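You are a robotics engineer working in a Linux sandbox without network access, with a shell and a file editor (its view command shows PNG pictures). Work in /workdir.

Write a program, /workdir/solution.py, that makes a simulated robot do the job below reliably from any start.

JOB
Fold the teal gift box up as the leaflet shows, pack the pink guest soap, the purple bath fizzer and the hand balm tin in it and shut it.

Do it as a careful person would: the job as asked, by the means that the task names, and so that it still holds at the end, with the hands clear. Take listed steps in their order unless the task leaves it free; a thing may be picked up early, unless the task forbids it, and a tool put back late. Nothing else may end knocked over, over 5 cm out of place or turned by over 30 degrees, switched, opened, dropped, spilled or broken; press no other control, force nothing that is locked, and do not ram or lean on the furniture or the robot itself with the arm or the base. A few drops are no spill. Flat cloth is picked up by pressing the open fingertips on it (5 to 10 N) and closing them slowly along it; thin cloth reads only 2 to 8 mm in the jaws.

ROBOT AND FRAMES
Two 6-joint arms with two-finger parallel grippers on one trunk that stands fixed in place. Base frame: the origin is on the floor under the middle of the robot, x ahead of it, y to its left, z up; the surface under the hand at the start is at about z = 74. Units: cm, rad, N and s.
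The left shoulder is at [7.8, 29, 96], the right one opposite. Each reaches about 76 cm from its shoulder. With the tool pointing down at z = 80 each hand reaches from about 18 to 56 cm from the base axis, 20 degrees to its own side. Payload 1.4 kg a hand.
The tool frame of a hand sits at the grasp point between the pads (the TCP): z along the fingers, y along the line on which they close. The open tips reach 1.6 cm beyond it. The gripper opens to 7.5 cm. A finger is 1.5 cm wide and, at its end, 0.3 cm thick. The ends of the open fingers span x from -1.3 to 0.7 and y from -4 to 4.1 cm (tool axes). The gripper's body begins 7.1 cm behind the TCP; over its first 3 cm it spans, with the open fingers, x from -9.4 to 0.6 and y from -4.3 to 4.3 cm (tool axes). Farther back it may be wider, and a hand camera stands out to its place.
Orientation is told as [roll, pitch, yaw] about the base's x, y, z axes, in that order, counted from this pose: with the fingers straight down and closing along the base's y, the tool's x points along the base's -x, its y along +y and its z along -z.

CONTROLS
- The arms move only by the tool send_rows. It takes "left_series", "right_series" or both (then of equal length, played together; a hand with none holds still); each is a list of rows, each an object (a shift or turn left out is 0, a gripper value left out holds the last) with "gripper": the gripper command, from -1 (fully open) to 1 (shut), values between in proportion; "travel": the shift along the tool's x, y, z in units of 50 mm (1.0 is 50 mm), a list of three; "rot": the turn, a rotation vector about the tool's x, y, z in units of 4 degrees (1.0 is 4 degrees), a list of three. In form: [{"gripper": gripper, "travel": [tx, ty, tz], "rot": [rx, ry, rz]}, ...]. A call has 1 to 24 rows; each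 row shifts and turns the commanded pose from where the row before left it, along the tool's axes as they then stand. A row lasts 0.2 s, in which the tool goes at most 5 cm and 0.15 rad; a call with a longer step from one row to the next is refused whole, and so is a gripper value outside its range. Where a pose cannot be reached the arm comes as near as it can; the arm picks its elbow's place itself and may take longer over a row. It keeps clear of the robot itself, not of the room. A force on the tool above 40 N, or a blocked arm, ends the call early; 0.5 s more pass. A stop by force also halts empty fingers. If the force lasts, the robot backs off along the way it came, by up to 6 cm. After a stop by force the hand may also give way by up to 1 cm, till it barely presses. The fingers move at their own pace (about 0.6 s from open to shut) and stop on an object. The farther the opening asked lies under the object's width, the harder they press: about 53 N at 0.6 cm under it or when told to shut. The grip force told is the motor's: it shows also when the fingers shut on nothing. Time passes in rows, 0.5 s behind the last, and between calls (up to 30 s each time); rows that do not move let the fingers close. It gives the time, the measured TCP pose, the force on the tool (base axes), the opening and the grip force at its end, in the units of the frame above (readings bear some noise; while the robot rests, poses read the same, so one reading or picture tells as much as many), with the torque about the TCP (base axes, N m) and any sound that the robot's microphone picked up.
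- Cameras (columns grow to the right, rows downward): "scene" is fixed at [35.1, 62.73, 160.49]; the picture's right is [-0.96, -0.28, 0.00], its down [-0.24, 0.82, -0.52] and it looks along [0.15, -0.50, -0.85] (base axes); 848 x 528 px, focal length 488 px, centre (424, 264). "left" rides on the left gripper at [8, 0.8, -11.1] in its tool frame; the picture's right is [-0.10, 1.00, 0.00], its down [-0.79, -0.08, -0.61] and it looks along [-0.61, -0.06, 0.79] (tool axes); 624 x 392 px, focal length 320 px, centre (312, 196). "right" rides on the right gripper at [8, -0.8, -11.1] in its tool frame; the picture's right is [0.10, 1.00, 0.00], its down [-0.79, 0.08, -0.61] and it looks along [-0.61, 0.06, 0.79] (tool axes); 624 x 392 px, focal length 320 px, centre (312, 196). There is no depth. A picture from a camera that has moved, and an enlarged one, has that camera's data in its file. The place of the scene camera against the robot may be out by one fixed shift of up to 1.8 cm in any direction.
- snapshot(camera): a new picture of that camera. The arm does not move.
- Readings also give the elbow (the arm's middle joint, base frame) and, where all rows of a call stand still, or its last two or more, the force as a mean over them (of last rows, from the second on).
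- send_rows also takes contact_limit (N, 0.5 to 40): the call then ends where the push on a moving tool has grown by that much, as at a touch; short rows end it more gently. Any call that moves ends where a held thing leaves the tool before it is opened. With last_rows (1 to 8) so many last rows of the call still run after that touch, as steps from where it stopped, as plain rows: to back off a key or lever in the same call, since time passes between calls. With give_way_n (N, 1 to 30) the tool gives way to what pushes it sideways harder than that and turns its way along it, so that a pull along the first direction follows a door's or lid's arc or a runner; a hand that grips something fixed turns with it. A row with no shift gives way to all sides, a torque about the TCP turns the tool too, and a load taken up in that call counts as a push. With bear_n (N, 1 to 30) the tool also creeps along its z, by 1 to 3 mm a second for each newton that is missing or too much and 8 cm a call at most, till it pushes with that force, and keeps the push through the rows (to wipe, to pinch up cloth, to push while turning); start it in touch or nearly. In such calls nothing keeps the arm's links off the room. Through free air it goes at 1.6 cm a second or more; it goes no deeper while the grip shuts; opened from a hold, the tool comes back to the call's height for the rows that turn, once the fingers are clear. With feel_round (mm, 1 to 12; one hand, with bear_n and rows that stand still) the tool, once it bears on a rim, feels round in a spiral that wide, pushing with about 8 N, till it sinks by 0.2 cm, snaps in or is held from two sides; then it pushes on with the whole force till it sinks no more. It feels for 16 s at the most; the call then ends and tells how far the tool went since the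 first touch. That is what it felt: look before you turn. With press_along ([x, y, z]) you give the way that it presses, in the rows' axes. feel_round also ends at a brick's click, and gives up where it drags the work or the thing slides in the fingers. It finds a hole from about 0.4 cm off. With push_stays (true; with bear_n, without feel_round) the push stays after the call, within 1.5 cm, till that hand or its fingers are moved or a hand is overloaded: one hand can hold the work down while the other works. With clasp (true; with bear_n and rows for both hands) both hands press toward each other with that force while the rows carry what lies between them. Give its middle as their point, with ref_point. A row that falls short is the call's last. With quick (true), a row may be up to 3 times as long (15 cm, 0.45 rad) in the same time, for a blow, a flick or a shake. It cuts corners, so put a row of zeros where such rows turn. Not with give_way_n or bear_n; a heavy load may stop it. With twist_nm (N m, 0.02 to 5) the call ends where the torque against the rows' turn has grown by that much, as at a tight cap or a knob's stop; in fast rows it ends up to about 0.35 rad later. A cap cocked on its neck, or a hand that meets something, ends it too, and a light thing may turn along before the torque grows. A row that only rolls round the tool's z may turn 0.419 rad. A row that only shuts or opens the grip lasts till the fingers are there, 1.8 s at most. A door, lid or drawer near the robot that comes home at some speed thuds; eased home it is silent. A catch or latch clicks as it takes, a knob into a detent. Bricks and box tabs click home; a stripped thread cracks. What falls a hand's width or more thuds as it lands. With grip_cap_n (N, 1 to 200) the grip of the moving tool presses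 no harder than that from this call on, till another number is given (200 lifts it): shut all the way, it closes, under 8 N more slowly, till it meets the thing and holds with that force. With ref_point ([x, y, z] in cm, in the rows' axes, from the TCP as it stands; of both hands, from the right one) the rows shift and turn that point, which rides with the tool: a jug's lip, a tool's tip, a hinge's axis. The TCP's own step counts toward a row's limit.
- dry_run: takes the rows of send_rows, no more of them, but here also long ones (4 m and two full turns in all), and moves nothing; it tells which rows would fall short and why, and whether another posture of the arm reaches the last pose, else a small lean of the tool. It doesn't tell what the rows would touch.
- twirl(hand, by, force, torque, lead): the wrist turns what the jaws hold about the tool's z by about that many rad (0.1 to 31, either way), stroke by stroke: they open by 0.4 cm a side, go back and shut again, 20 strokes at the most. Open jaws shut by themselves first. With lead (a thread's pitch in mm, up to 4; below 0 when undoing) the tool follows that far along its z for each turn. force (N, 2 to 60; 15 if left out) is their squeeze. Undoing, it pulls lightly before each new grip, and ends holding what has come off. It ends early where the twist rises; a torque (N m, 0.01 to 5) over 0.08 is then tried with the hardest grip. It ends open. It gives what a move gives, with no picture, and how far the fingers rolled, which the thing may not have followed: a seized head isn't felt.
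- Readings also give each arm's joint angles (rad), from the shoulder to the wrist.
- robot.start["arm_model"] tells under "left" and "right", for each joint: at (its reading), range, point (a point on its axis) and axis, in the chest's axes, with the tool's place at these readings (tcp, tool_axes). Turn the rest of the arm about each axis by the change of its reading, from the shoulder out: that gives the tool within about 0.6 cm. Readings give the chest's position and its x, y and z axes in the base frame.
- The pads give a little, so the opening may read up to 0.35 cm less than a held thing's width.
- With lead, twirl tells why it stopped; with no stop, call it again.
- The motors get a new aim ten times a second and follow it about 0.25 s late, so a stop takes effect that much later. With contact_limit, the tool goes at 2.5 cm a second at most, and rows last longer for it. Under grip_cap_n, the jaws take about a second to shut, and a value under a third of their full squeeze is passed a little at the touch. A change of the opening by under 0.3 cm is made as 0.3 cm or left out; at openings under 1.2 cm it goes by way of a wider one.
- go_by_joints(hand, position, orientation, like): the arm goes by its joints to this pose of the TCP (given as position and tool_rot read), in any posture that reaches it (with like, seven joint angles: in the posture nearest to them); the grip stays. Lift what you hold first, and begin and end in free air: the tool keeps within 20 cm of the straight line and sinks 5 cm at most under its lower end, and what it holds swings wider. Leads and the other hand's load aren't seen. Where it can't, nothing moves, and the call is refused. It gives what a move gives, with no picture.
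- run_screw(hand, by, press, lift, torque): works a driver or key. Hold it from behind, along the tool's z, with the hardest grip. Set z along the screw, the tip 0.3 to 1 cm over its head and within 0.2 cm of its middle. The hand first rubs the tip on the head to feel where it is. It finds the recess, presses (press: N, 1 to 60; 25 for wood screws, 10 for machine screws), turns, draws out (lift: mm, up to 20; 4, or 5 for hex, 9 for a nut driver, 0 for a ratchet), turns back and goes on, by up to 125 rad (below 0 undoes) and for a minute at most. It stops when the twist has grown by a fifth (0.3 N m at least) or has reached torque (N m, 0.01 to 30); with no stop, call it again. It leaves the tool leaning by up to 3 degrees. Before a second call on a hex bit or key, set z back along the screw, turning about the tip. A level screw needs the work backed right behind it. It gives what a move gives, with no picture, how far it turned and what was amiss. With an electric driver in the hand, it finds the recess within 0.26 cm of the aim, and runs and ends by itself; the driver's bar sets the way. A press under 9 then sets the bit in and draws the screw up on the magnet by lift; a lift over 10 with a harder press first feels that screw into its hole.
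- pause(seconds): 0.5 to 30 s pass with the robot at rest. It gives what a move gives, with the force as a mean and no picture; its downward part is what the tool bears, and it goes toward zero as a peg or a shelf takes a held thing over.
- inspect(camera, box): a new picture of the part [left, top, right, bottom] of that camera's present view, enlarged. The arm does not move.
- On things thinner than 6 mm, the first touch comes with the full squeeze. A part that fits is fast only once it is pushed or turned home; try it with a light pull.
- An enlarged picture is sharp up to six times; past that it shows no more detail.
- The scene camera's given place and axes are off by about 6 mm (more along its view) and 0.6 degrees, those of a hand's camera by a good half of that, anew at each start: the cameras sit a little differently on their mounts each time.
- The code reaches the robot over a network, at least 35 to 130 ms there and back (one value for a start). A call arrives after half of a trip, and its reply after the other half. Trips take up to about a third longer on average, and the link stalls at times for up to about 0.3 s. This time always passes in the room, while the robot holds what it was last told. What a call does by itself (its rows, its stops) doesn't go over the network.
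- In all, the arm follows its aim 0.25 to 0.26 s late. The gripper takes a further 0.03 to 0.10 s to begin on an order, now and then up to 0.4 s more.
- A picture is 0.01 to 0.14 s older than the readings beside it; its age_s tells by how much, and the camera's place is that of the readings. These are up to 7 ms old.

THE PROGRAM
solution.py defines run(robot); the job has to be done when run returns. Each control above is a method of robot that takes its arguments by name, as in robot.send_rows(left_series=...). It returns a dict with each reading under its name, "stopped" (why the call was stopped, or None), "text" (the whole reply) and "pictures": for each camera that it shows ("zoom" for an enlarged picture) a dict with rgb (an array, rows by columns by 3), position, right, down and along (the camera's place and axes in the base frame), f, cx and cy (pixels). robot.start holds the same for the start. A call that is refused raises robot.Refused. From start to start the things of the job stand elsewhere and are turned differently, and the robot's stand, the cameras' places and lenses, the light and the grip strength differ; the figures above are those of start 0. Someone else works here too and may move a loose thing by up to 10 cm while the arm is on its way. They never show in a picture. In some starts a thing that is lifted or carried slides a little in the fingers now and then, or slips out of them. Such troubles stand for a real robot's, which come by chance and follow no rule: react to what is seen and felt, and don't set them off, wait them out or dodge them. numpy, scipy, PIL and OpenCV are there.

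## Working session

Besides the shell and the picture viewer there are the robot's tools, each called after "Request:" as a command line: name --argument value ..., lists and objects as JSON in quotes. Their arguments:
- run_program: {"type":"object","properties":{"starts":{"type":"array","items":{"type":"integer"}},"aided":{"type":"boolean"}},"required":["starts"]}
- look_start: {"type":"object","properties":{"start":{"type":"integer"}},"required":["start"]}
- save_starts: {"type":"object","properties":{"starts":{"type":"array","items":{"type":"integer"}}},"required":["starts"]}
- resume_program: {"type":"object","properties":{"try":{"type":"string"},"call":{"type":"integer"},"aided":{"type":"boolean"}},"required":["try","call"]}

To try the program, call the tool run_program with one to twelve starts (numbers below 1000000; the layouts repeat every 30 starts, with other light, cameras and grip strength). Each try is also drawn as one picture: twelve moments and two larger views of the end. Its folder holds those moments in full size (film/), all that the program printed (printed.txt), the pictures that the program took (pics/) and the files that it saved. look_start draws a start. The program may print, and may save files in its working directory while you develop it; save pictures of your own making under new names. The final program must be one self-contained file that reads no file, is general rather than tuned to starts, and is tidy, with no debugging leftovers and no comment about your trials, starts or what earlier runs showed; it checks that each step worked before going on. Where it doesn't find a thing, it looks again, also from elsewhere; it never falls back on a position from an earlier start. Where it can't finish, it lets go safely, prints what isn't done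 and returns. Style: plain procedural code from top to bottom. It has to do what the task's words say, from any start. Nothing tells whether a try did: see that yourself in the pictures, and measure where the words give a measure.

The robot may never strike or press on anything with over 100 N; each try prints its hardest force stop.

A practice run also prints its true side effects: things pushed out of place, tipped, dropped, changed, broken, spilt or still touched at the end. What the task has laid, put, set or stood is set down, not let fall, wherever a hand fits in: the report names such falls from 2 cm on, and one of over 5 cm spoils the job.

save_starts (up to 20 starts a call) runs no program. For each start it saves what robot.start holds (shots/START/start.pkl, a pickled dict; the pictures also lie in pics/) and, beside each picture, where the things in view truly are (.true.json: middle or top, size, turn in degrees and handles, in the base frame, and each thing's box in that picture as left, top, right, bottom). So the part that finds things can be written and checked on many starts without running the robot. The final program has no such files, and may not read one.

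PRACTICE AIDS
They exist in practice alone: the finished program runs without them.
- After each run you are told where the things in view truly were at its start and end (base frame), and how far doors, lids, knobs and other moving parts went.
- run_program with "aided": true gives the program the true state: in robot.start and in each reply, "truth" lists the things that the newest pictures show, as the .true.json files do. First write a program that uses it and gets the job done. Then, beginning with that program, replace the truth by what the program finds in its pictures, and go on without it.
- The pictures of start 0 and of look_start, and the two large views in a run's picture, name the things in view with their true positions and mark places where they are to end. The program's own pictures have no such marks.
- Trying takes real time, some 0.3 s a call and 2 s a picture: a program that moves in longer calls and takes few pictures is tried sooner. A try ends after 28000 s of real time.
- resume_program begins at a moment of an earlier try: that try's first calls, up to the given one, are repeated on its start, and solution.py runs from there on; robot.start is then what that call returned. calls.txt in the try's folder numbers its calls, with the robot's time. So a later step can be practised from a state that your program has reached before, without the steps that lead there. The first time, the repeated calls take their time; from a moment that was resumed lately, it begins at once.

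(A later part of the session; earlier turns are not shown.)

```bash
cd /workdir && cat src/g_table.py src/h_things.py
```

```text
# ---------------------------------------------------------------- the table

HAND_POINTS = np.array([(9.7, y, z) for y in (-2.1, 2.1) for z in (-10.3, -13.8)]           # camera, body and wrist
                       + [(x, y, -7.1) for x in (-9.4, 0.6) for y in (-4.3, 4.3)] + [(-1, 0, -22), (-8, 0, -22)])


def on_grid(image, points):
    rows, columns = (np.clip(np.round((points[..., k] - axis[0]) / GRID).astype(int), 0, len(axis) - 1)
                     for k, axis in enumerate((GRID_X, GRID_Y)))
    return image[rows, columns]


def strongest_line(steps, angles, low, high):
    """Direction of the normal, offset and strength of the line along which the steps add up the most."""
    lines = []
    for angle in angles:
        sums, bins = np.histogram(GROUND @ heading(angle), np.arange(low, high, GRID), weights=steps)
        sums = np.convolve(sums, (0.25, 0.5, 0.25), "same")
        lines.append((angle, bins[sums.argmax()] + GRID / 2, sums.max()))
    return max(lines, key=lambda line: line[2])


def map_table(rig, pictures):
    """Finds the table's near edge and right end, where bright wood begins, and the room that is free on it."""
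    steps, views, free = np.zeros((2, *GROUND.shape[:2])), 0, np.zeros(GROUND.shape[:2], bool)
    for picture in pictures:
        wood = rig["wood"][picture["hand"]]
        masks = colour_masks(picture, wood)
        layers = np.dstack([log_colours(picture)[..., 1] - wood[1], masks["table"], masks["card"]]).astype(np.float32)
        layers, seen = from_above(picture, picture["pose"], layers)
        light, table, card = layers[..., 0], seen & (layers[..., 1] > 0.5), seen & (layers[..., 2] > 0)
        usable = cv2.erode((seen & ~card & (light > -1.6)).astype(np.uint8), np.ones((5, 5), np.uint8)) > 0
        for k in (0, 1):
            rise = np.roll(light, -1, k) - np.roll(light, 1, k)
            steps[k] += np.clip(rise / 0.15 - 0.6, 0, 1) * (usable & np.roll(table & (light > -0.45), -2, k))
        views, free = views + usable, free | table | card
    steps /= np.sqrt(np.maximum(views, 2))
    angle, edge, strength = strongest_line(steps[0], np.arange(-16, 16, 0.5), 16, rig["box"][0, 3])
    if strength < 20:
        angle, edge = 0, 20
    _, end, strength = strongest_line(steps[1], [angle + 90], -62, -38)
    rig["edge"] = heading(angle), edge
    free = cv2.morphologyEx(free.astype(np.uint8), cv2.MORPH_CLOSE, cv2.getStructuringElement(cv2.MORPH_ELLIPSE, (19, 19)))
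    free[on_table(rig, GROUND) < 28] = 1
    free[GROUND @ heading(angle + 90) < (end if strength > 12 else -44)] = 0
    rig["room"] = cv2.distanceTransform(free, cv2.DIST_L2, 5) * GRID


def on_table(rig, points):
    """How far points lie beyond the table's near edge."""
    return points @ rig["edge"][0] - rig["edge"][1]


def edge_at(rig, y):
    return -on_table(rig, np.array([0, y, 0])) / rig["edge"][0][0]


def fits(rig, hand, T):
    """Whether the arm reaches a pose, with the hand clear of the table, of what stands round, and of the robot's stand."""
    points = apply(T, HAND_POINTS)
    low = points[points[:, 2] < 92]
    return (low[:, 2].min() > TABLE + 3 and low[:, 0].min() > 19.5 and on_grid(rig["room"], low).min() > 0
            and reaches(rig, hand, T))


def plan_stroke(rig, points, leans):
    """The hand and tool axes with which the shut fingertips can go along the points without digging in, or None."""
    for lean in leans:
        for hand in sorted(HANDS, key=lambda h: np.linalg.norm(points[:, :2].mean(0) - SHOULDER[h])):
            away = bearing(points[:, :2].mean(0) - SHOULDER[hand])
            if lean * (unit(points[-1] - points[0]) @ heading(away)) > 12:
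                continue
            if np.linalg.norm(points[:, :2] - SHOULDER[hand], axis=1).max() > 54 + 0.35 * lean:
                continue
            for roll in (0, 50, -50, 90, -90):
                rot = aim(away + 180 + roll, lean, away)
                if all(fits(rig, hand, tool_at(p, rot)) for p in points[[0, len(points) // 2, -1]]):
                    return hand, rot
    return None


def stroke(rig, hand, rot, points, press, drag):
    """Sets the shut fingertips down on the first point and draws them along the others."""
    tip = rig["tip"][hand] = low_corner(rot)
    make_room(rig, hand, SIDE[hand] * (SIDE[hand] * points[:, 1]).min())
    poses = [tool_at(p, rot, tip) for p in points]
    transit(rig, {hand: plain(raised(poses[0], 2), 0)})
    glide(rig, {hand: [plain(poses[0]), (poses[0], -press * UP, None)]
                + [(T, drag * unit(d) - press * UP, None) for T, d in zip(poses[1:], np.diff(points, axis=0))]}, 1.1)
    glide(rig, {hand: [plain(raised(actual(rig, hand), 1)), plain(raised(actual(rig, hand), 5))]})


# ---------------------------------------------------------------- pushing the flat blank about

def make_pushes():
    """Pushes on the blank's edges: the fingertip's way, and how the blank moves, both in the box frame."""
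    edges = [((14.8, v), 0) for v in (-10.3, -5, 0, 5.6, 10.3)] + [((13.6, v), 0) for v in (20.5, 24.8)]
    edges += [((9.1, -17.3), -3), ((8.1, 31), 14), ((1.8, -19.3), -90), ((5.3, -19.6), -90), ((12, -13.85), -90),
              ((1.8, 33.25), 90), ((5.5, 33.25), 90), ((11.5, 27.2), 67)]
    ways, moves = [], []
    for (u, v), out in edges + [((-u, v), 180 - out) for (u, v), out in edges]:
        force, touch = -heading(out), np.array([u, v, 0]) + 0.5 * heading(out)
        spin = cross(touch - MIDDLE, force) / 15 ** 2 + 1e-6 * UP
        pivot = MIDDLE + cross(spin, force) / (spin @ spin)
        spin /= np.linalg.norm(cross(spin, touch - pivot))
        for length in (2.5, 4.5, 7, 10, 14, 19):
            poses = [about(pivot, spin * s) for s in np.linspace(0, length, 5)]
            ways.append([touch - 2 * force] + [apply(T, touch) for T in poses])
            moves.append(poses[-1])
    return np.array(ways), np.array(moves)


PUSH_WAYS, PUSH_MOVES = make_pushes()


def misplacement(boxes, goal):
    """How far boxes are from a goal, in units of what will do."""
    off = inv(goal) @ boxes
    return np.sqrt((off[..., 0, 3] / 1.8) ** 2 + (off[..., 1, 3] / 4) ** 2
                   + (np.degrees(np.arctan2(off[..., 1, 0], off[..., 0, 0])) / 8) ** 2)


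def rank_pushes(rig, goal):
    """The pushes that the blank allows now, by how good the best series of pushes is that begins with them."""
    outline = np.c_[RIM["at"][~RIM["crease"]][::8], np.ones((~RIM["crease"]).sum())[::8]]
    room = np.minimum(rig["room"], np.linalg.norm(GROUND[..., :2], axis=-1) - 10)
    for thing in rig["things"].values():
        room = np.minimum(room, np.linalg.norm(GROUND - thing[:3, 3], axis=-1) - 4.5)

    def hazard(boxes):
        near = on_grid(room, np.einsum("nij,kj->nki", boxes, outline)).min(1)
        return np.maximum(2.5 - near, 0) + 2 * np.maximum(7 - on_table(rig, boxes[:, :3] @ np.r_[MIDDLE, 1]), 0)

    boxes, costs, firsts = rig["box"][None], np.zeros(1), None
    best = np.full(len(PUSH_MOVES), np.inf)
    for _ in range(7):
        ways = np.einsum("nij,pkj->npki", boxes[:, :3, :3], PUSH_WAYS[:, ::5]) + boxes[:, None, None, :3, 3]
        far = np.min([np.linalg.norm(ways[..., :2] - s, axis=-1) for s in SHOULDER.values()], axis=0)
        able = ((on_table(rig, ways) > 2) & (on_grid(room, ways) > 1.5) & (ways[..., 0] > 25) & (far < (62, 55))).all(-1)
        old, push = np.nonzero(able)
        boxes, firsts = boxes[old] @ PUSH_MOVES[push], push if firsts is None else firsts[old]
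        left = np.maximum(misplacement(boxes, goal), 0.6)
        costs = costs[old] + 0.6 + 0.08 * left
        keep = np.argsort(costs + 2 * left)[:3000]
        boxes, firsts, left, costs = boxes[keep], firsts[keep], left[keep], costs[keep] + 4 * hazard(boxes[keep])
        np.minimum.at(best, firsts, costs + 2 * left)
        keep = np.argsort(costs + 2 * left)[:250]
        boxes, firsts, costs = boxes[keep], firsts[keep], costs[keep]
    return np.argsort(best)[:np.isfinite(best).sum()]


def push_once(rig, goal):
    for push in rank_pushes(rig, goal)[:25]:
        points = apply(rig["box"], PUSH_WAYS[push]) - 0.15 * UP
        plan = plan_stroke(rig, points, (8, 22, 34, 45))
        if plan:
            stroke(rig, *plan, points, 2.5, 2.3)
            rig["box"] = rig["box"] @ PUSH_MOVES[push]
            return
    raise RuntimeError("no edge of the blank can be reached")


def push_blank(rig, goal):
    for count in range(20):
        if misplacement(rig["box"], goal) < 1 + 0.02 * count:
            return
        carry_out(rig, "pushing the blank", lambda: push_once(rig, goal), {})
    raise RuntimeError("the blank didn't come to its place")


# ---------------------------------------------------------------- the things to pack

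def ring(radius):
    return [radius * heading(angle)[:2] for angle in range(0, 360, 20)]


def solid(outline, heights):
    return np.array([(*point, z) for point in outline for z in heights])


# shape: the part that has the thing's colour; size: its length and width; slot: its place in the box
THINGS = {"soap": {"shape": solid(both_halves([(3.8, -2.4), (3.8, 2.4)]), (1.2, 2.4)), "size": (7.8, 5.0), "slot": (0, 3.0)},
          "fizzer": {"shape": solid(ring(2.35), (0.6, 2.2)), "size": (4.8, 4.8), "slot": (-4.8, -2.6)},
          "tin": {"shape": solid(ring(2.15), (2.0,)), "size": (5.2, 5.2), "slot": (4.8, -2.6)}}


def find_thing(rig, picture, name):
    """The thing's pose in a picture, and how many pixels bear it out; None if it doesn't show."""
    masks, shape = colour_masks(picture, rig["wood"][picture["hand"]]), THINGS[name]["shape"]
    own = cv2.morphologyEx(masks[name].astype(np.uint8), cv2.MORPH_CLOSE, np.ones((3, 3), np.uint8))
    if name == "soap":
        own[cv2.dilate(masks["fizzer"].astype(np.uint8), np.ones((11, 11), np.uint8)) > 0] = 0
    votes = np.where(own > 0, 1, -1 * (masks["table"] | masks["card"])).astype(np.int8)
    above, seen = from_above(picture, picture["pose"], own.astype(np.float32), 2.0)
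    above = cv2.blur(above * (seen & (GROUND[..., 0] < 76) & (on_table(rig, GROUND) > -2)), (13, 13))
    if above.max() < 0.08:
        return None

    def covering(x):
        return silhouette(picture, [apply(flat_pose(*x), shape)])

    def score(x):
        return cv2.sumElems(votes * covering(x).view(np.int8))[0]

    at = GROUND[np.unravel_index(above.argmax(), above.shape)][:2]
    yaws = range(0, 180, 30) if name == "soap" else [0]
    x, best = max((climb(score, (*at, yaw), (1.2, 1.2, 16 * (name == "soap")), 5) for yaw in yaws), key=lambda fit: fit[1])
    return (flat_pose(*x), best) if best > max(60, 0.25 * covering(x).sum()) else None


def find_things(rig, names):
    """Looks for things from one place after another, till each has been seen."""
    missing = set(names)
    for hand, x, y in (("right", 26, -24), ("right", 38, -8), ("right", 40, -30), ("left", 38, 12), ("left", 28, 34)):
        make_room(rig, hand, y)
        transit(rig, {hand: lookout(x, y)})
        picture = take(rig, hand)
        for name in THINGS:
            found = find_thing(rig, picture, name)
            if found:
                rig["things"][name] = found[0]
                missing.discard(name)
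        if not missing:
            return
    raise RuntimeError(f"not found: {', '.join(sorted(missing))}")


def gap_to_things(rig, name, points):
    """The least distance of points from the things other than the named one."""
    gaps = [np.inf]
    for other_name, T in rig["things"].items():
        if other_name != name:
            local, half = np.abs(apply(inv(T), points)[:, :2]), np.array(THINGS[other_name]["size"]) / 2
            radius = 0.5 if other_name == "soap" else half[0]
            gaps.append(np.linalg.norm(np.maximum(local - half + radius, 0), axis=1).min() - radius)
    return min(gaps)


def fingers_fit(rig, name, T, width):
    """Whether the fingers, opened so far, are clear of the other things and of the box's walls."""
    points = apply(T, [(x, s * (width / 2 + 0.3), z) for s in (-1, 1) for x, z in ((0.6, 1.6), (0.6, -1), (-2.5, -1))])
    poses = panel_poses(rig["folds"])
    walls = np.concatenate([apply(rig["box"] @ P, RIM["at"][RIM["panel"] == k]) for k, P in enumerate(poses.values())])
    walls = walls[(walls[:, 2] > TABLE + 1.5), None, :2]
    return gap_to_things(rig, name, points) > 0.5 and np.linalg.norm(walls - points[:, :2], axis=-1).min(initial=9) > 0.6


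def grasps(rig, name, leans):
    """The right hand's poses that can take a thing, the handiest first."""
    thing = rig["things"][name]
    easy = 180 + bearing(thing[:2, 3] - SHOULDER["right"]) / 2
    faces = yaw_of(thing) + np.array([0, 180]) if name == "soap" else easy + np.arange(-100, 101, 20)
    for lean in leans:
        for face in sorted(faces, key=lambda f: abs(wrap(f - easy))):
            T = tool_at(thing[:3, 3] + (0.6 + lean / 150) * UP - lean / 80 * heading(face), aim(face, lean, face + 180))
            if fingers_fit(rig, name, T, 7.5) and fits(rig, "right", T) and reaches(rig, "right", raised(T, 7)):
                yield T


def plan_carry(rig, name, places, leans):
    """The hand's poses for taking a thing and for setting it down on the first of the places that will do, or None."""
    thing, (length, width) = rig["things"][name], THINGS[name]["size"]
    outline = solid(both_halves([(length / 2, v * width / 2) for v in (-1, 0, 1)]) + [(0, width / 2), (0, -width / 2)]
                    if name == "soap" else ring(width / 2), (0,))
    for _, T in zip(range(4), grasps(rig, name, leans)):
        for at, face in places:
            move = pose(None, at - thing[:3, 3]) @ about(thing[:3, 3], UP * np.radians(face - yaw_of(T)))
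            if (gap_to_things(rig, name, apply(move @ thing, outline)) > 0.5 and fingers_fit(rig, name, move @ T, width + 1)
                    and fits(rig, "right", move @ T) and reaches(rig, "right", raised(move @ T, 7))):
                return T, move @ T
    return None


def draw_nearer(rig, name):
    """Slides a thing that can't be taken where it lies, with the fingertips on its top."""
    at = rig["things"][name][:3, 3]
    best = bearing(np.array([40, -26]) - at[:2])
    for length in (10, 6):
        for direction in best + np.array([0, -25, 25, -50, 50, -80, 80, -120, 120]):
            way = at + np.linspace(0, length, 4)[:, None] * heading(direction)
            if gap_to_things(rig, name, way[1:]) > THINGS[name]["size"][0] / 2 + 0.5 and on_table(rig, way[-1]) > 5:
                points = way + 0.7 * heading(direction) + THINGS[name]["shape"][:, 2].max() * UP
                plan = plan_stroke(rig, points, (8, 25, 40, 52, 62))
                if plan:
                    stroke(rig, *plan, points, 4, 2.5)
                    return
    raise RuntimeError(f"the {name} can't be reached")


def carry(rig, name, places, leans, height):
    """Tries once to take a thing to one of the places. Ends early where it first has to be drawn nearer or has moved."""
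    hand, width = "right", THINGS[name]["size"][1]
    plan = plan_carry(rig, name, places, leans)
    if not plan:
        draw_nearer(rig, name)
        return
    rig["tip"][hand] = TIP
    make_room(rig, hand, max(T[1, 3] for T in plan))
    transit(rig, {hand: plain(raised(plan[0], 5), 7.5)})
    found = find_thing(rig, take(rig, hand), name)
    if not found or np.linalg.norm(found[0][:2, 3] - rig["things"][name][:2, 3]) > 2.5:
        return
    rig["things"][name] = found[0]
    plan = plan_carry(rig, name, places, leans)
    if not plan:
        return
    A, B = plan
    glide(rig, {hand: [plain(raised(A, 3.5)), plain(A)]}, 1.5)
    if abs(grip(rig, hand, 0, grip_cap_n=15) - width + 0.1) > 0.6:
        raise RuntimeError(f"the {name} isn't in the fingers")
    glide(rig, {hand: [plain(raised(A, height)), plain(raised(B, height))]}, 2.5)
    glide(rig, {hand: [plain(B), (B, -1.5 * UP, None)]}, 1.3)
    grip(rig, hand, width + 1)
    glide(rig, {hand: [plain(raised(B, height + 1))]}, 2)


def move_thing(rig, name, arrived, places, leans, height):
    """Carries a thing until it is seen to have arrived."""
    for _ in range(7):
        if arrived(rig["things"][name]):
            return
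        try:
            carry(rig, name, places(), leans, height)
        except RuntimeError as error:
            print(f"Trouble with the {name}: {error}.")
            stand_clear(rig)
        find_things(rig, [name])
    raise RuntimeError(f"the {name} didn't get to its place")


def free_spots(rig, name):
    """Places on the right of the table where a thing is out of the way and easy to take, the best first."""
    spots = GROUND[::4, ::4].reshape(-1, 3)
    spots = spots[(spots[:, 1] < -29) & (spots[:, 0] > 31) & (on_table(rig, spots) > 6) & (on_grid(rig["room"], spots) > 6)
                  & (np.linalg.norm(spots[:, :2] - SHOULDER["right"], axis=1) < 53)]
    spots = [spot for spot in spots if gap_to_things(rig, name, spot[None]) > THINGS[name]["size"][0] / 2 + 2.2]
    return [(spot, 180) for spot in sorted(spots, key=lambda s: abs(s[1] + 37) + 0.1 * abs(s[0] - 36))[:25]]


def clear_table(rig):
    """Sets the things aside, the nearest first, to make room for folding."""
    def aside(T):
        return T[1, 3] < -28.5 and (T[1, 3] < -32 or not free_spots(rig, name) or free_spots(rig, name)[0][0][1] > -34)

    find_things(rig, THINGS)
    for name in sorted(THINGS, key=lambda n: np.linalg.norm(rig["things"][n][:2, 3] - SHOULDER["right"])):
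        move_thing(rig, name, aside, lambda: free_spots(rig, name), (12, 0, 22, 31, 39), 3.5)


def in_box(rig, T):
    return (np.abs(apply(inv(rig["box"]), T[:3, 3])[:2]) < (7.5, 6)).all()


def slots(rig, name):
    """Places in the box, from the thing's own outward."""
    own = np.array(THINGS[name]["slot"])
    reach = (8.2 - THINGS[name]["size"][0] / 2) * np.linspace(-1, 1, 7)
    spots = sorted([own] + [np.array([u, v]) for u in reach for v in (-3, -1, 1, 3.6)], key=lambda s: np.linalg.norm(s - own))
    return [(apply(rig["box"], (*spot, THICK)), yaw_of(rig["box"]) + 180) for spot in spots]


def pack(rig):
    find_things(rig, THINGS)
    for name in THINGS:
        move_thing(rig, name, lambda T: in_box(rig, T), lambda: slots(rig, name), (15, 5, 22), 7)
    look(rig, {})
```

```bash
cd /workdir && cat src/i_fold.py src/j_main.py
```

```text
# ---------------------------------------------------------------- handling the card

def way(rig, hand, point, rot, push=NO_PUSH, width=None, tip=None):
    """A waypoint from the fingertip's place, the tool's axes and the force in the box frame."""
    return rig["box"] @ tool_at(point, rot, rig["tip"][hand] if tip is None else tip), rig["box"][:3, :3] @ push, width


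def tip_now(rig, hand):
    return apply(inv(rig["box"]) @ actual(rig, hand), rig["tip"][hand])


def spoke(out, angle):
    """Direction of a panel that has turned up from the direction `out`, and the direction in which it turns on."""
    c, s = heading(angle)[:2]
    return out * c + UP * s, UP * c - out * s


def leaning_out(rig, hand, point, rot, tip):
    """The tool's axes in the box frame, leant away from the shoulder as far as it takes to reach the point."""
    away = bearing(apply(rig["box"], point)[:2] - SHOULDER[hand]) - yaw_of(rig["box"])
    for lean in range(0, 28, 3):
        if reaches(rig, hand, rig["box"] @ tool_at(point, swing(rot, lean, away), tip)):
            return swing(rot, lean, away)
    return rot


def hold_down(rig, hand, at, rot, force):
    point = np.array([*at, 0.3])
    rig["tip"][hand] = low_corner(rot)
    rot = leaning_out(rig, hand, point, rot, rig["tip"][hand])
    transit(rig, {hand: way(rig, hand, point + 1.5 * UP, rot, width=0)})
    glide(rig, {hand: [way(rig, hand, point, rot), way(rig, hand, point, rot, -force * UP)]}, 0.8)
    if abs(tip_now(rig, hand)[2] - 0.3) > 1.2:
        raise RuntimeError("the card isn't held down")


def arc(rig, hand, centre, out, radius, rot, angles, forces):
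    """Waypoints on which a fingertip pushes a panel round its crease."""
    path = []
    for t in np.linspace(0, 1, int(abs(angles[1] - angles[0]) / 12) + 2)[1:]:
        along, onward = spoke(out, np.interp(t, (0, 1), angles))
        path.append(way(rig, hand, centre + along * radius - onward * THICK / 2, rot, onward * np.interp(t, (0, 1), forces)))
    return path


def catch_edge(rig, hand, edge, out, rot, width, push):
    """Sets the inside of one open finger against an edge of the card. Gives the fingertip's place."""
    rig["tip"][hand] = low_corner(rot, width / 2 * np.sign(rot[:, 1] @ out))
    flat = edge[2] < 1.4
    start = edge + 1.8 * out - (edge[2] + 0.17 if flat else 0.9) * UP
    transit(rig, {hand: way(rig, hand, start + 1.8 * UP, rot, width=width)})
    if not flat:
        glide(rig, {hand: [way(rig, hand, start, rot), way(rig, hand, start - 1.8 * out, rot)]}, 1)
        return tip_now(rig, hand)
    glide(rig, {hand: [way(rig, hand, start, rot), way(rig, hand, start, rot, -3 * UP)]}, 1)
    down = tip_now(rig, hand)
    past = np.r_[(edge - 1.2 * out)[:2], down[2]]
    weight = -2.5 * UP * (on_table(rig, apply(rig["box"], edge)) > 0)
    glide(rig, {hand: [way(rig, hand, down, rot, weight - 2 * out), way(rig, hand, past, rot, weight - 2.5 * out)]}, 0.8)
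    glide(rig, {hand: [way(rig, hand, tip_now(rig, hand), rot, 0.6 * weight - push * out)]}, 0.8)
    if abs((tip_now(rig, hand) - edge) @ out) > 1.2:
        raise RuntimeError("the finger missed the card's edge")
    return tip_now(rig, hand)


def raise_panel(rig, hand, name, crease, length, rot, width, push, radius):
    """Takes a panel by its free edge and turns it up. Gives a point of its crease, its direction when flat, and the tool's axes."""
    out, begin = cross(PANELS[name]["axis"], UP) * -1, max(rig["folds"][name], 0)
    centre = np.array([*crease, THICK / 2])
    side = np.sign(rot[:, 1] @ out)
    rot = leaning_out(rig, hand, centre + (length + 1.8) * out, rot, low_corner(rot, width / 2 * side))
    if begin < 20:
        centre, begin = catch_edge(rig, hand, centre + length * out, out, rot, width, push) - length * out, 0
    else:
        catch_edge(rig, hand, centre + length * spoke(out, min(begin, 80))[0], out, rot, width, push)
    path = []
    for angle in (5, 10, 15, 20, 20, 30, 35, 35, 50, 60, 70, 80):
        along, onward = spoke(out, angle)
        late = np.clip((angle - 35) / 45, 0, 1)
        opening = width + late * (2.5 - width)
        force = onward * push / 5 * min(0.3 + angle / 4, 4.5 - late) - along * push * np.clip((60 - angle) / 40, 0, 1)
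        tip = low_corner(rot, opening / 2 * side)
        if angle >= min(begin, 80):
            path.append(way(rig, hand, centre + along * (length + late * (radius - length)), rot, force, opening, tip))
    glide(rig, {hand: path}, 0.6)
    rig["tip"][hand] = tip
    return np.r_[centre[:2], 0.2], out, rot


def pinch_pose(folds, name, point, into, camera):
    """Tool pose in the box frame that has a panel between its fingers. `point`, the fingers' direction
    `into` and the side that the camera is on are given on the flat blank."""
    z = heading(into)
    x = cross(UP, z) * np.sign(cross(UP, z)[:2] @ camera)
    return panel_poses(folds)[name] @ pose(np.stack([x, cross(z, x), z], axis=1), (*point, THICK / 2))


def pinch(rig, hand, T, force):
    rig["tip"][hand] = TIP
    transit(rig, {hand: plain(backed(T, 4), 4.5)})
    glide(rig, {hand: [plain(T)]}, 1.5)
    if not 0.1 < grip(rig, hand, 0, grip_cap_n=force) < 0.7:
        raise RuntimeError("the card isn't in the fingers")


def pinch_side(rig, hand, side, lean=28):
    """Takes a side wall. Gives the tool's pose in the box frame."""
    name = "side" + "+-"[side < 0]
    held = pinch_pose({**rig["folds"], name: 89}, name, (14.4 * side, 2), 90 + side * (90 + lean * SIDE[hand]), (0, SIDE[hand]))
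    pinch(rig, hand, rig["box"] @ held, 25)
    return held


def drag_once(rig, goal):
    y = (rig["box"][1, 3], goal[1, 3])
    hand = "left" if sum(y) > 0 else "right"
    make_room(rig, hand, min(y) if hand == "left" else max(y))
    held = pinch_side(rig, hand, -1, 20 + rig["folds"]["floor"] / 2)
    try:
        glide(rig, {hand: [plain(blend(rig["box"], goal, t) @ held) for t in np.linspace(0, 1, 5)]}, 1.2)
    finally:
        now = actual(rig, hand) @ inv(held)
        rig["box"] = flat_pose(*now[:2, 3], yaw_of(now))
    let_go(rig, hand)


def drag_box(rig, goal):
    """Draws the box by its near side wall till it is at its place."""
    for _ in range(4):
        if misplacement(rig["box"], goal) < 0.8:
            return
        carry_out(rig, "moving the box", lambda: drag_once(rig, goal), {})
    raise RuntimeError("the box didn't come to its place")


def break_crease(rig, name, holder, at, rot, side):
    """Holds a panel down and tips the rest of the box up, so that the panel's edge stays a little off the table."""
    hand = other(holder)
    hold_down(rig, holder, at, rot, 16)
    held = pinch_side(rig, hand, side)
    angles = np.r_[np.linspace(0, 37, 5), 37, 37, np.linspace(37, 0, 5)]
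    glide(rig, {hand: [(rig["box"] @ hinge(name, -a) @ held, 0.8 * UP * (k < 7), None) for k, a in enumerate(angles)]})
    let_go(rig, hand)


# ---------------------------------------------------------------- the leaflet's steps

def tip_blank(rig, side):
    """Holds one side wall down and lifts the blank's other edge, which starts that wall's crease."""
    hand = "left" if side < 0 else "right"
    out, face = heading(90 + 90 * side), 180 + 90 * side
    hold_down(rig, other(hand), (11.5 * side, side), aim(face + 180, 20, face), 12)
    edge, rot = np.array([-14.9 * side, -2 * side, THICK / 2]), swing(aim(face, 27.5 + 2.5 * side, face + 180), 8, 90 - 90 * side)
    rot = leaning_out(rig, hand, edge + 1.8 * out, rot, low_corner(rot, 3.75 * np.sign(rot[:, 1] @ out)))
    centre = catch_edge(rig, hand, edge, out, rot, 7.5, 4.5) - 24.55 * out
    path = []
    for angle, lift in ((1, 0.5), (5, 0.8), (15, 1.2), (30, 1.2), (30, 1.2), (30, 1.2), (15, 0.6), (4, 0)):
        along, onward = spoke(out, angle)
        path.append(way(rig, hand, centre + 24.55 * along, rot, lift * onward - 4.5 * along))
    glide(rig, {hand: path}, 1.1)
    glide(rig, {hand: [way(rig, hand, tip_now(rig, hand) + 1.5 * out, rot)]}, 1)


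def fold_side(rig, side):
    """Turns a side wall up and presses it far over, so that it springs back to upright."""
    if side < 0:
        hand, rot, width = "right", swing(aim(270, 30, 90), 15, 0), 4
        hold_down(rig, "left", (3, 2), swing(aim(90, 35, 270), 20, 180), 20)
    else:
        hand, rot, width = "left", swing(aim(90, 25, 270), 10, 180), 7
        hold_down(rig, "right", (-2, 1), swing(aim(270, 20, 90), 30, 0), 20)
    centre, out, rot = raise_panel(rig, hand, "side" + "+-"[side < 0], (9.65 * side, 3 * side), 5.25, rot, width, 5, 4.1)
    glide(rig, {hand: arc(rig, hand, centre, out, 4.2, rot, (70, 138), (0, 5))}, 1)
    for force in (12, 17, 21, 25, 29):
        offset = tip_now(rig, hand) - centre
        angle = bearing((offset @ out, offset[2])) % 360
        if angle > 158:
            break
        along, onward = spoke(out, angle + 5)
        glide(rig, {hand: [way(rig, hand, centre + 4.3 * along, rot, force * unit(onward - 0.3 * UP))]}, 0.8)
    glide(rig, {hand: arc(rig, hand, centre, out, 4.3, rot, (150, 140), (3, 3))
                + arc(rig, hand, centre, out, 4.3, rot, (140, 75), (2, 0))}, 1)


def fold_ear(rig, side, end):
    """Twists an ear far inward, so that it springs back to square."""
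    hand, wall = "left" if end > 0 else "right", "side" + "+-"[side < 0]
    name = ("back" if end > 0 else "front") + " ear" + wall[-1]

    def held(angle, wall_angle=88):
        point, into = ((14.85, 12.1 * end), 180 + 6 * end) if side > 0 else ((-14.4, 10.9 * end), 0)
        return rig["box"] @ pinch_pose({wall: wall_angle, name: angle}, name, point, into, (0, end * side))

    hold_down(rig, other(hand), (3, -16.7 * end), aim(180 + 90 * end, 35, 180 - 90 * end), 12)
    now = held(rig["folds"][name], rig["folds"][wall])
    for begin in rig["folds"][name] + np.arange(0, 80, 4):
        if best_joints(rig, hand, backed(pose(held(begin)[:3, :3], now[:3, 3]), 2))[1] < 0.3:
            break
    pinch(rig, hand, pose(held(begin)[:3, :3], now[:3, 3]), 20)
    glide(rig, {hand: [plain(held(a)) for a in np.r_[np.arange(begin, 160, 14), 160, 160, np.linspace(160, 90, 6)]]}, 1.5)
    let_go(rig, hand, 2.5)


def fold_front(rig):
    """Raises the front wall, rolls its top over the ears and pinches the inner wall against it."""
    hand, folds, rot = "right", rig["folds"], swing(aim(180, 25, 90), 8, 0)

    def on_inner(front, v, gap):
        point = apply(panel_poses({**folds, "front": front})["inner"], (-2, v, -gap))
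        return np.r_[point[:2], max(point[2], 0.3)]

    hold_down(rig, "left", (2, 2), aim(90, 40, 270), 22)
    rig["tip"][hand] = TIP
    transit(rig, {hand: way(rig, hand, on_inner(folds["front"], -19.3, 2) + (0, -2.5, 2), rot, width=0)})
    glide(rig, {hand: [way(rig, hand, on_inner(folds["front"], -19.3, 2) + (0, -2.5, 0), rot),
                       way(rig, hand, on_inner(folds["front"], -17.4, 1.5), rot)]
                + [way(rig, hand, on_inner(a, -17.4, 0), rot, 2 * spoke(heading(270), a)[1])
                   for a in np.linspace(min(folds["front"] + 8, 75), 80, 8)]}, 1)
    up, rot = tip_now(rig, hand), aim(180, 14, 0)
    glide(rig, {hand: [way(rig, hand, up, rot, 2 * heading(90))]}, 1)
    rig["tip"][hand] = low_corner(rot, 4)
    glide(rig, {hand: [way(rig, hand, up + 0.3 * heading(90), rot, 2 * heading(90), 7.5)]}, 0.6)
    begin = min(80 + folds["top"] + folds["inner"], 150)
    glide(rig, {hand: arc(rig, hand, np.array([-2, -8.15, 5.43]), heading(270), 3.8, rot, (begin, 160), (4.5, 7.5))}, 1)
    retreat(rig, "left", 12)
    path = []
    for angle, force in ((-10, 8), (5, 9), (20, 9), (35, 9), (50, 9), (65, 9), (72, 5), (72, 0)):
        v, z = (3.5 + max(angle, 0) / 90) * heading(-angle)[:2] + (-7.3, 5.5)
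        width = v + 8.3 + np.interp(angle, (0, 30), (1, 0))
        path.append(way(rig, hand, (-2.4, v, z), rot, -force * UP, width, low_corner(rot, width / 2)))
    for first in (0, 3, 6):
        rig["tip"][hand] = low_corner(rot, path[first:first + 3][-1][2] / 2)
        glide(rig, {hand: path[first:first + 3]}, 0.5, grip_cap_n=55)
    down = tip_now(rig, hand)
    rig["tip"][hand] = low_corner(rot)
    glide(rig, {hand: [way(rig, hand, (down[0], -7.8, down[2]), rot, width=0)] * 3})
    if not 0.5 < grip(rig, hand, 0) < 1.3:
        raise RuntimeError("the inner wall didn't come down")
    let_go(rig, hand, 2.5)


def seat_tabs(rig):
    """Takes the double wall lightly and pushes it down till the inner wall's tabs click."""
    hand, rot = "right", aim(180, 14, 0)
    rig["tip"][hand] = low_corner(rot)
    transit(rig, {hand: way(rig, hand, (-1, -7.8, 7), rot, width=3.5)})
    for u in (-1, 3, -4):
        glide(rig, {hand: [way(rig, hand, (u, -7.8, 4), rot), way(rig, hand, (u, -7.8, 1.9), rot)]}, 1.2)
        grip(rig, hand, 0, grip_cap_n=14)
        for force in (12, 16, 20):
            if rig["clicks"] < 2 and tip_now(rig, hand)[2] > 0.8:
                glide(rig, {hand: [way(rig, hand, (u, -7.8, 1.3), rot, -force * UP)] * 2}, 0.8)
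        glide(rig, {hand: [plain(actual(rig, hand))]})
        grip(rig, hand, 3.5)
        if rig["clicks"] >= 2:
            return
    raise RuntimeError("the tabs didn't click")


def fold_back(rig):
    """Holds the lid down and tips the tray up against the back wall; the tray then stays hanging."""
    hand, rot, path = "right", aim(180, 30, 90), []
    hold_down(rig, "left", (0, 16), aim(90, 35, 270), 20)
    rig["tip"][hand] = TIP
    for angle, lift, push, radius in [(0, 0, 0, 19), (0, 0, 0, 16.9), (0, 0.5, 5, 16.9), (0, 0.5, 5, 16.9)] + [
            (a, 1.7, 5, 16.9) for a in (5, 15, 30, 45, 60, 75, 92, 92, 92)] + [(70, 0.5, 3, 16.9), (50, 0, 2, 16.9), (48, 0, 0, 19)]:
        along, onward = spoke(heading(270), angle + 11.6)
        path.append(way(rig, hand, PANELS["back"]["crease"] + radius * along, rot, lift * onward - push * along, 0))
    transit(rig, {hand: path[0]})
    glide(rig, {hand: path[1:]}, 1.3)
    retreat(rig, hand, 5)


def fold_lid_panel(rig, name):
    """Bends a wing or the flap of the lid. The flap keeps some spring, which later holds the lid shut."""
    if name == "wing-":
        hand, crease, rot, width = "right", (-9.2, 23.5), swing(aim(270, 30, 90), 15, 0), 4
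        hold_down(rig, "left", (3, 27), swing(aim(90, 35, 270), 20, 180), 20)
    else:
        hand, width = "left", 7
        crease, rot = (((3, 28.8), swing(aim(180, 25, 270), 8, 0)) if name == "flap" else
                       ((9.2, 24.2), swing(aim(90, 36, 270), 12, 180)))
        hold_down(rig, "right", (-1, 19), aim(180, 32, 90), 22)
    centre, out, rot = raise_panel(rig, hand, name, crease, 4.4, rot, width, 6.5 if name == "flap" else 5.5, 3.1)
    swings = ([((80, 125), (5, 7)), ((125, 125), (7, 7)), ((125, 55), (3, 0))] if name == "flap" else
              [((80, 138), (4, 6)), ((138, 176), (6, 9))] + [((176, 176), (10, 10))] * 3 + [((170, 150), (3, 3)), ((150, 80), (2, 0))])
    for angles, forces in swings:
        glide(rig, {hand: arc(rig, hand, centre, out, 3.2, rot, angles, forces)}, 1)


def set_tray_down(rig):
    """Rocks the hanging tray back onto its floor, which lifts the lid."""
    hand, angle = "right", rig["folds"]["floor"]
    held = pinch_side(rig, hand, -1, 35)
    glide(rig, {hand: [plain(rig["box"] @ hinge("back", a) @ held) for a in np.linspace(0, angle, 5)]}, 2)
    rig["folds"].update(floor=0, back=rig["folds"]["back"] + angle)
    let_go(rig, hand)


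def shut_lid(rig):
    """The left hand brings the lid over; the right steadies the tray, then bends the flap in behind the front wall."""
    left, brace, right = aim(180, 45, 270), aim(180, 55, 90), aim(180, 25, 90)
    crease, top, back = PANELS["back"]["crease"], np.array([0, 8.15, 5.43]), heading(90)

    def on_lid(angle, force, outward=0.0):
        along, onward = spoke(back, 90 + angle)
        return way(rig, "left", top + 5.5 * along - 0.45 * onward, left, force * onward + outward * along)

    def on_flap(angle, bend, force, below):
        edge = top + 15.3 * spoke(back, 90 + angle)[0] + 4.45 * spoke(back, 90 + angle + bend)[0]
        return way(rig, "right", edge - 0.45 * back - below * UP, right, force * back)

    rig["tip"] = {hand: TIP for hand in HANDS}
    transit(rig, {"left": way(rig, "left", (0, 31, 8), left, width=0), "right": way(rig, "right", (0, -7.4, 8), brace, width=0)})
    glide(rig, {"left": [way(rig, "left", (0, 25.3, 6.4), left)],
                "right": [way(rig, "right", (0, -7.4, 5.5), brace), way(rig, "right", (0, -7.4, 5.5), brace, back - 5 * UP)]}, 1.3)
    path = []
    for radius, angles, forces in ((18.3, (20, 55), (1, 1.3)), (16.5, (55, 68), (1.5, 1.5)), (14.5, (68, 78), (1.7, 1.7)),
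                                   (12, (78, 88), (2, 2))):
        path += arc(rig, "left", crease, back, radius, left, angles, forces)
    glide(rig, {"left": path}, 1.5)
    glide(rig, {"left": [on_lid(10, 3, -1), on_lid(30, 3.5, -1), on_lid(45, 4), on_lid(62, 4.3)]}, 0.8)
    glide(rig, {"right": [way(rig, "right", (0, -8, 6), brace), way(rig, "right", (0, -14, 6), aim(180, 45, 90)),
                          on_flap(62, 20, 0, 3.5), on_flap(62, 53, 0, 1)]}, 1.5)
    for angle, bend, force, below in ((62, 75, 3, 1), (62, 95, 4.5, 1), (63, 112, 5, 1), (67, 110, 5, 1),
                                      (72, 108, 5, 0.9), (76, 106, 5, 0), (80, 104, 4.5, -0.7)):
        glide(rig, {"right": [on_flap(angle, bend, force, below)], "left": [on_lid(angle, 4.3 + 0.3 * (angle - 62), 0.3 * force)]}, 0.8)
    glide(rig, {"right": [way(rig, "right", (0, -8, 8), right), way(rig, "right", (0, -12, 9), right)]}, 1.5)
    glide(rig, {"left": [on_lid(85, 10), on_lid(90, 14), on_lid(90, 14)]}, 0.8)
    glide(rig, {"left": [on_lid(90, 0), way(rig, "left", (0, 14, 16), left)]})


# ---------------------------------------------------------------- the job

def station(rig, name):
    """Where the box has to lie for a step, so that both hands reach their parts of it and it stays on the table."""
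    if name == "sides":
        return flat_pose(max(41.5, edge_at(rig, 15) + 9), 10, 18)
    x = max(39.5, edge_at(rig, 0) + 8)
    if name == "front":
        return flat_pose(x, -7, np.interp(x - edge_at(rig, 16), (10, 15), (-19, -8)))
    if name == "lid":
        return flat_pose(x + 0.5, -8, min(6 + 2 * (x - 39.5), 15))
    return flat_pose(max(40, edge_at(rig, -8) + 11), -6, 3)


def at_station(rig, name):
    return lambda: drag_box(rig, station(rig, name))


def get_bearings(rig):
    for attempt in range(3):
        try:
            pictures = survey(rig, spot_blank(rig, attempt))
            for x, y in ((40, -30), (26, -24)):
                transit(rig, {"right": lookout(x, y)})
                pictures.append(take(rig, "right"))
            map_table(rig, pictures)
            return
        except RuntimeError as error:
            print(f"Trouble with finding the blank: {error}.")
            stand_clear(rig)
    raise RuntimeError("the blank wasn't found")


def fold_sides(rig):
    look(rig, {})
    overhang = edge_at(rig, 2) > 31.5
    goal = station(rig, "sides") if overhang else flat_pose(max(42, edge_at(rig, 2) + 17.5), 10, 18)
    push_blank(rig, goal)
    for side in (1,) if overhang else (-1, 1):
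        carry_out(rig, "starting a side's crease", lambda: tip_blank(rig, side), {})
    for side, s in ((-1, "-"), (1, "+")):
        carry_out(rig, "a side wall", lambda: fold_side(rig, side),
                  {"side" + s: (76, 88, 110), "front ear" + s: (-90, -39, 90), "back ear" + s: (-90, -39, 90)},
                  at_station(rig, "sides") if side > 0 else None)


def fold_ears(rig):
    for side, end, place in ((1, 1, "sides"), (-1, -1, "sides"), (1, -1, "front"), (-1, 1, "front")):
        name = ("back" if end > 0 else "front") + " ear" + "+-"[side < 0]
        carry_out(rig, "an ear", lambda: fold_ear(rig, side, end), {name: (68, 82, 105)}, at_station(rig, place))


def fold_front_wall(rig):
    place = at_station(rig, "front")
    carry_out(rig, "starting the front crease", lambda: break_crease(rig, "front", "right", (1, -11.3), aim(270, 42, 90), -1), {}, place)
    rig["folds"]["front"] = 7
    goal = {"front": (78, 90, 102), "top": (50, 82, 120), "inner": (60, 98, 135)}
    carry_out(rig, "the front wall", lambda: fold_front(rig), goal, place)
    if rig["clicks"] < 2:
        carry_out(rig, "the tabs", lambda: seat_tabs(rig), goal, place)
    rig["folds"].update({"front": 90, "top": 82, "inner": 98, "side+": 90, "side-": 90, "front ear+": 90, "front ear-": 90})


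def fold_lid(rig):
    place = at_station(rig, "front")
    for name, at, rot, side in (("flap", (0, 30.7), aim(90, 30, 270), -1),
                                ("wing+", (11.2, 24), swing(aim(90, 30, 270), 10, 180), -1),
                                ("wing-", (-11.2, 24), swing(aim(90, 25, 270), 10, 0), 1)):
        carry_out(rig, "starting a crease of the lid", lambda: break_crease(rig, name, "left", at, rot, side), {}, place)
        rig["folds"][name] = 8
    carry_out(rig, "the back wall", lambda: fold_back(rig), {"floor": (18, 29, 50)}, place)
    carry_out(rig, "a wing", lambda: fold_lid_panel(rig, "wing-"), {"wing-": (85, 96, 125)}, place)
    place = at_station(rig, "lid")
    carry_out(rig, "a wing", lambda: fold_lid_panel(rig, "wing+"), {"wing+": (85, 96, 125)}, place)
    carry_out(rig, "the flap", lambda: fold_lid_panel(rig, "flap"), {"flap": (48, 67, 100)}, place)
    carry_out(rig, "setting the tray down", lambda: set_tray_down(rig), {"floor": (-5, 0, 6), "back": (15, 29, 55)}, at_station(rig, "end"))


def shut(rig):
    rig["folds"].update({"back ear+": 88, "back ear-": 88})
    carry_out(rig, "the lid", lambda: shut_lid(rig), {"back": (80, 89, 100), "lid": (82, 92, 105), "flap": (70, 86, 130)})


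def run(robot):
    rig = connect(robot)
    stages = [("finding the blank", get_bearings), ("making room", clear_table), ("the side walls", fold_sides),
              ("the ears", fold_ears), ("the front wall", fold_front_wall), ("the lid's creases", fold_lid),
              ("packing", pack), ("shutting the box", shut)]
    for done, (_, stage) in enumerate(stages):
        try:
            stage(rig)
        except (RuntimeError, robot.Refused) as error:
            stand_clear(rig)
            print(f"Stopped, since {error}. Not done: {', '.join(name for name, _ in stages[done:])}.")
            return
    print("The box is folded, packed and shut.")
```

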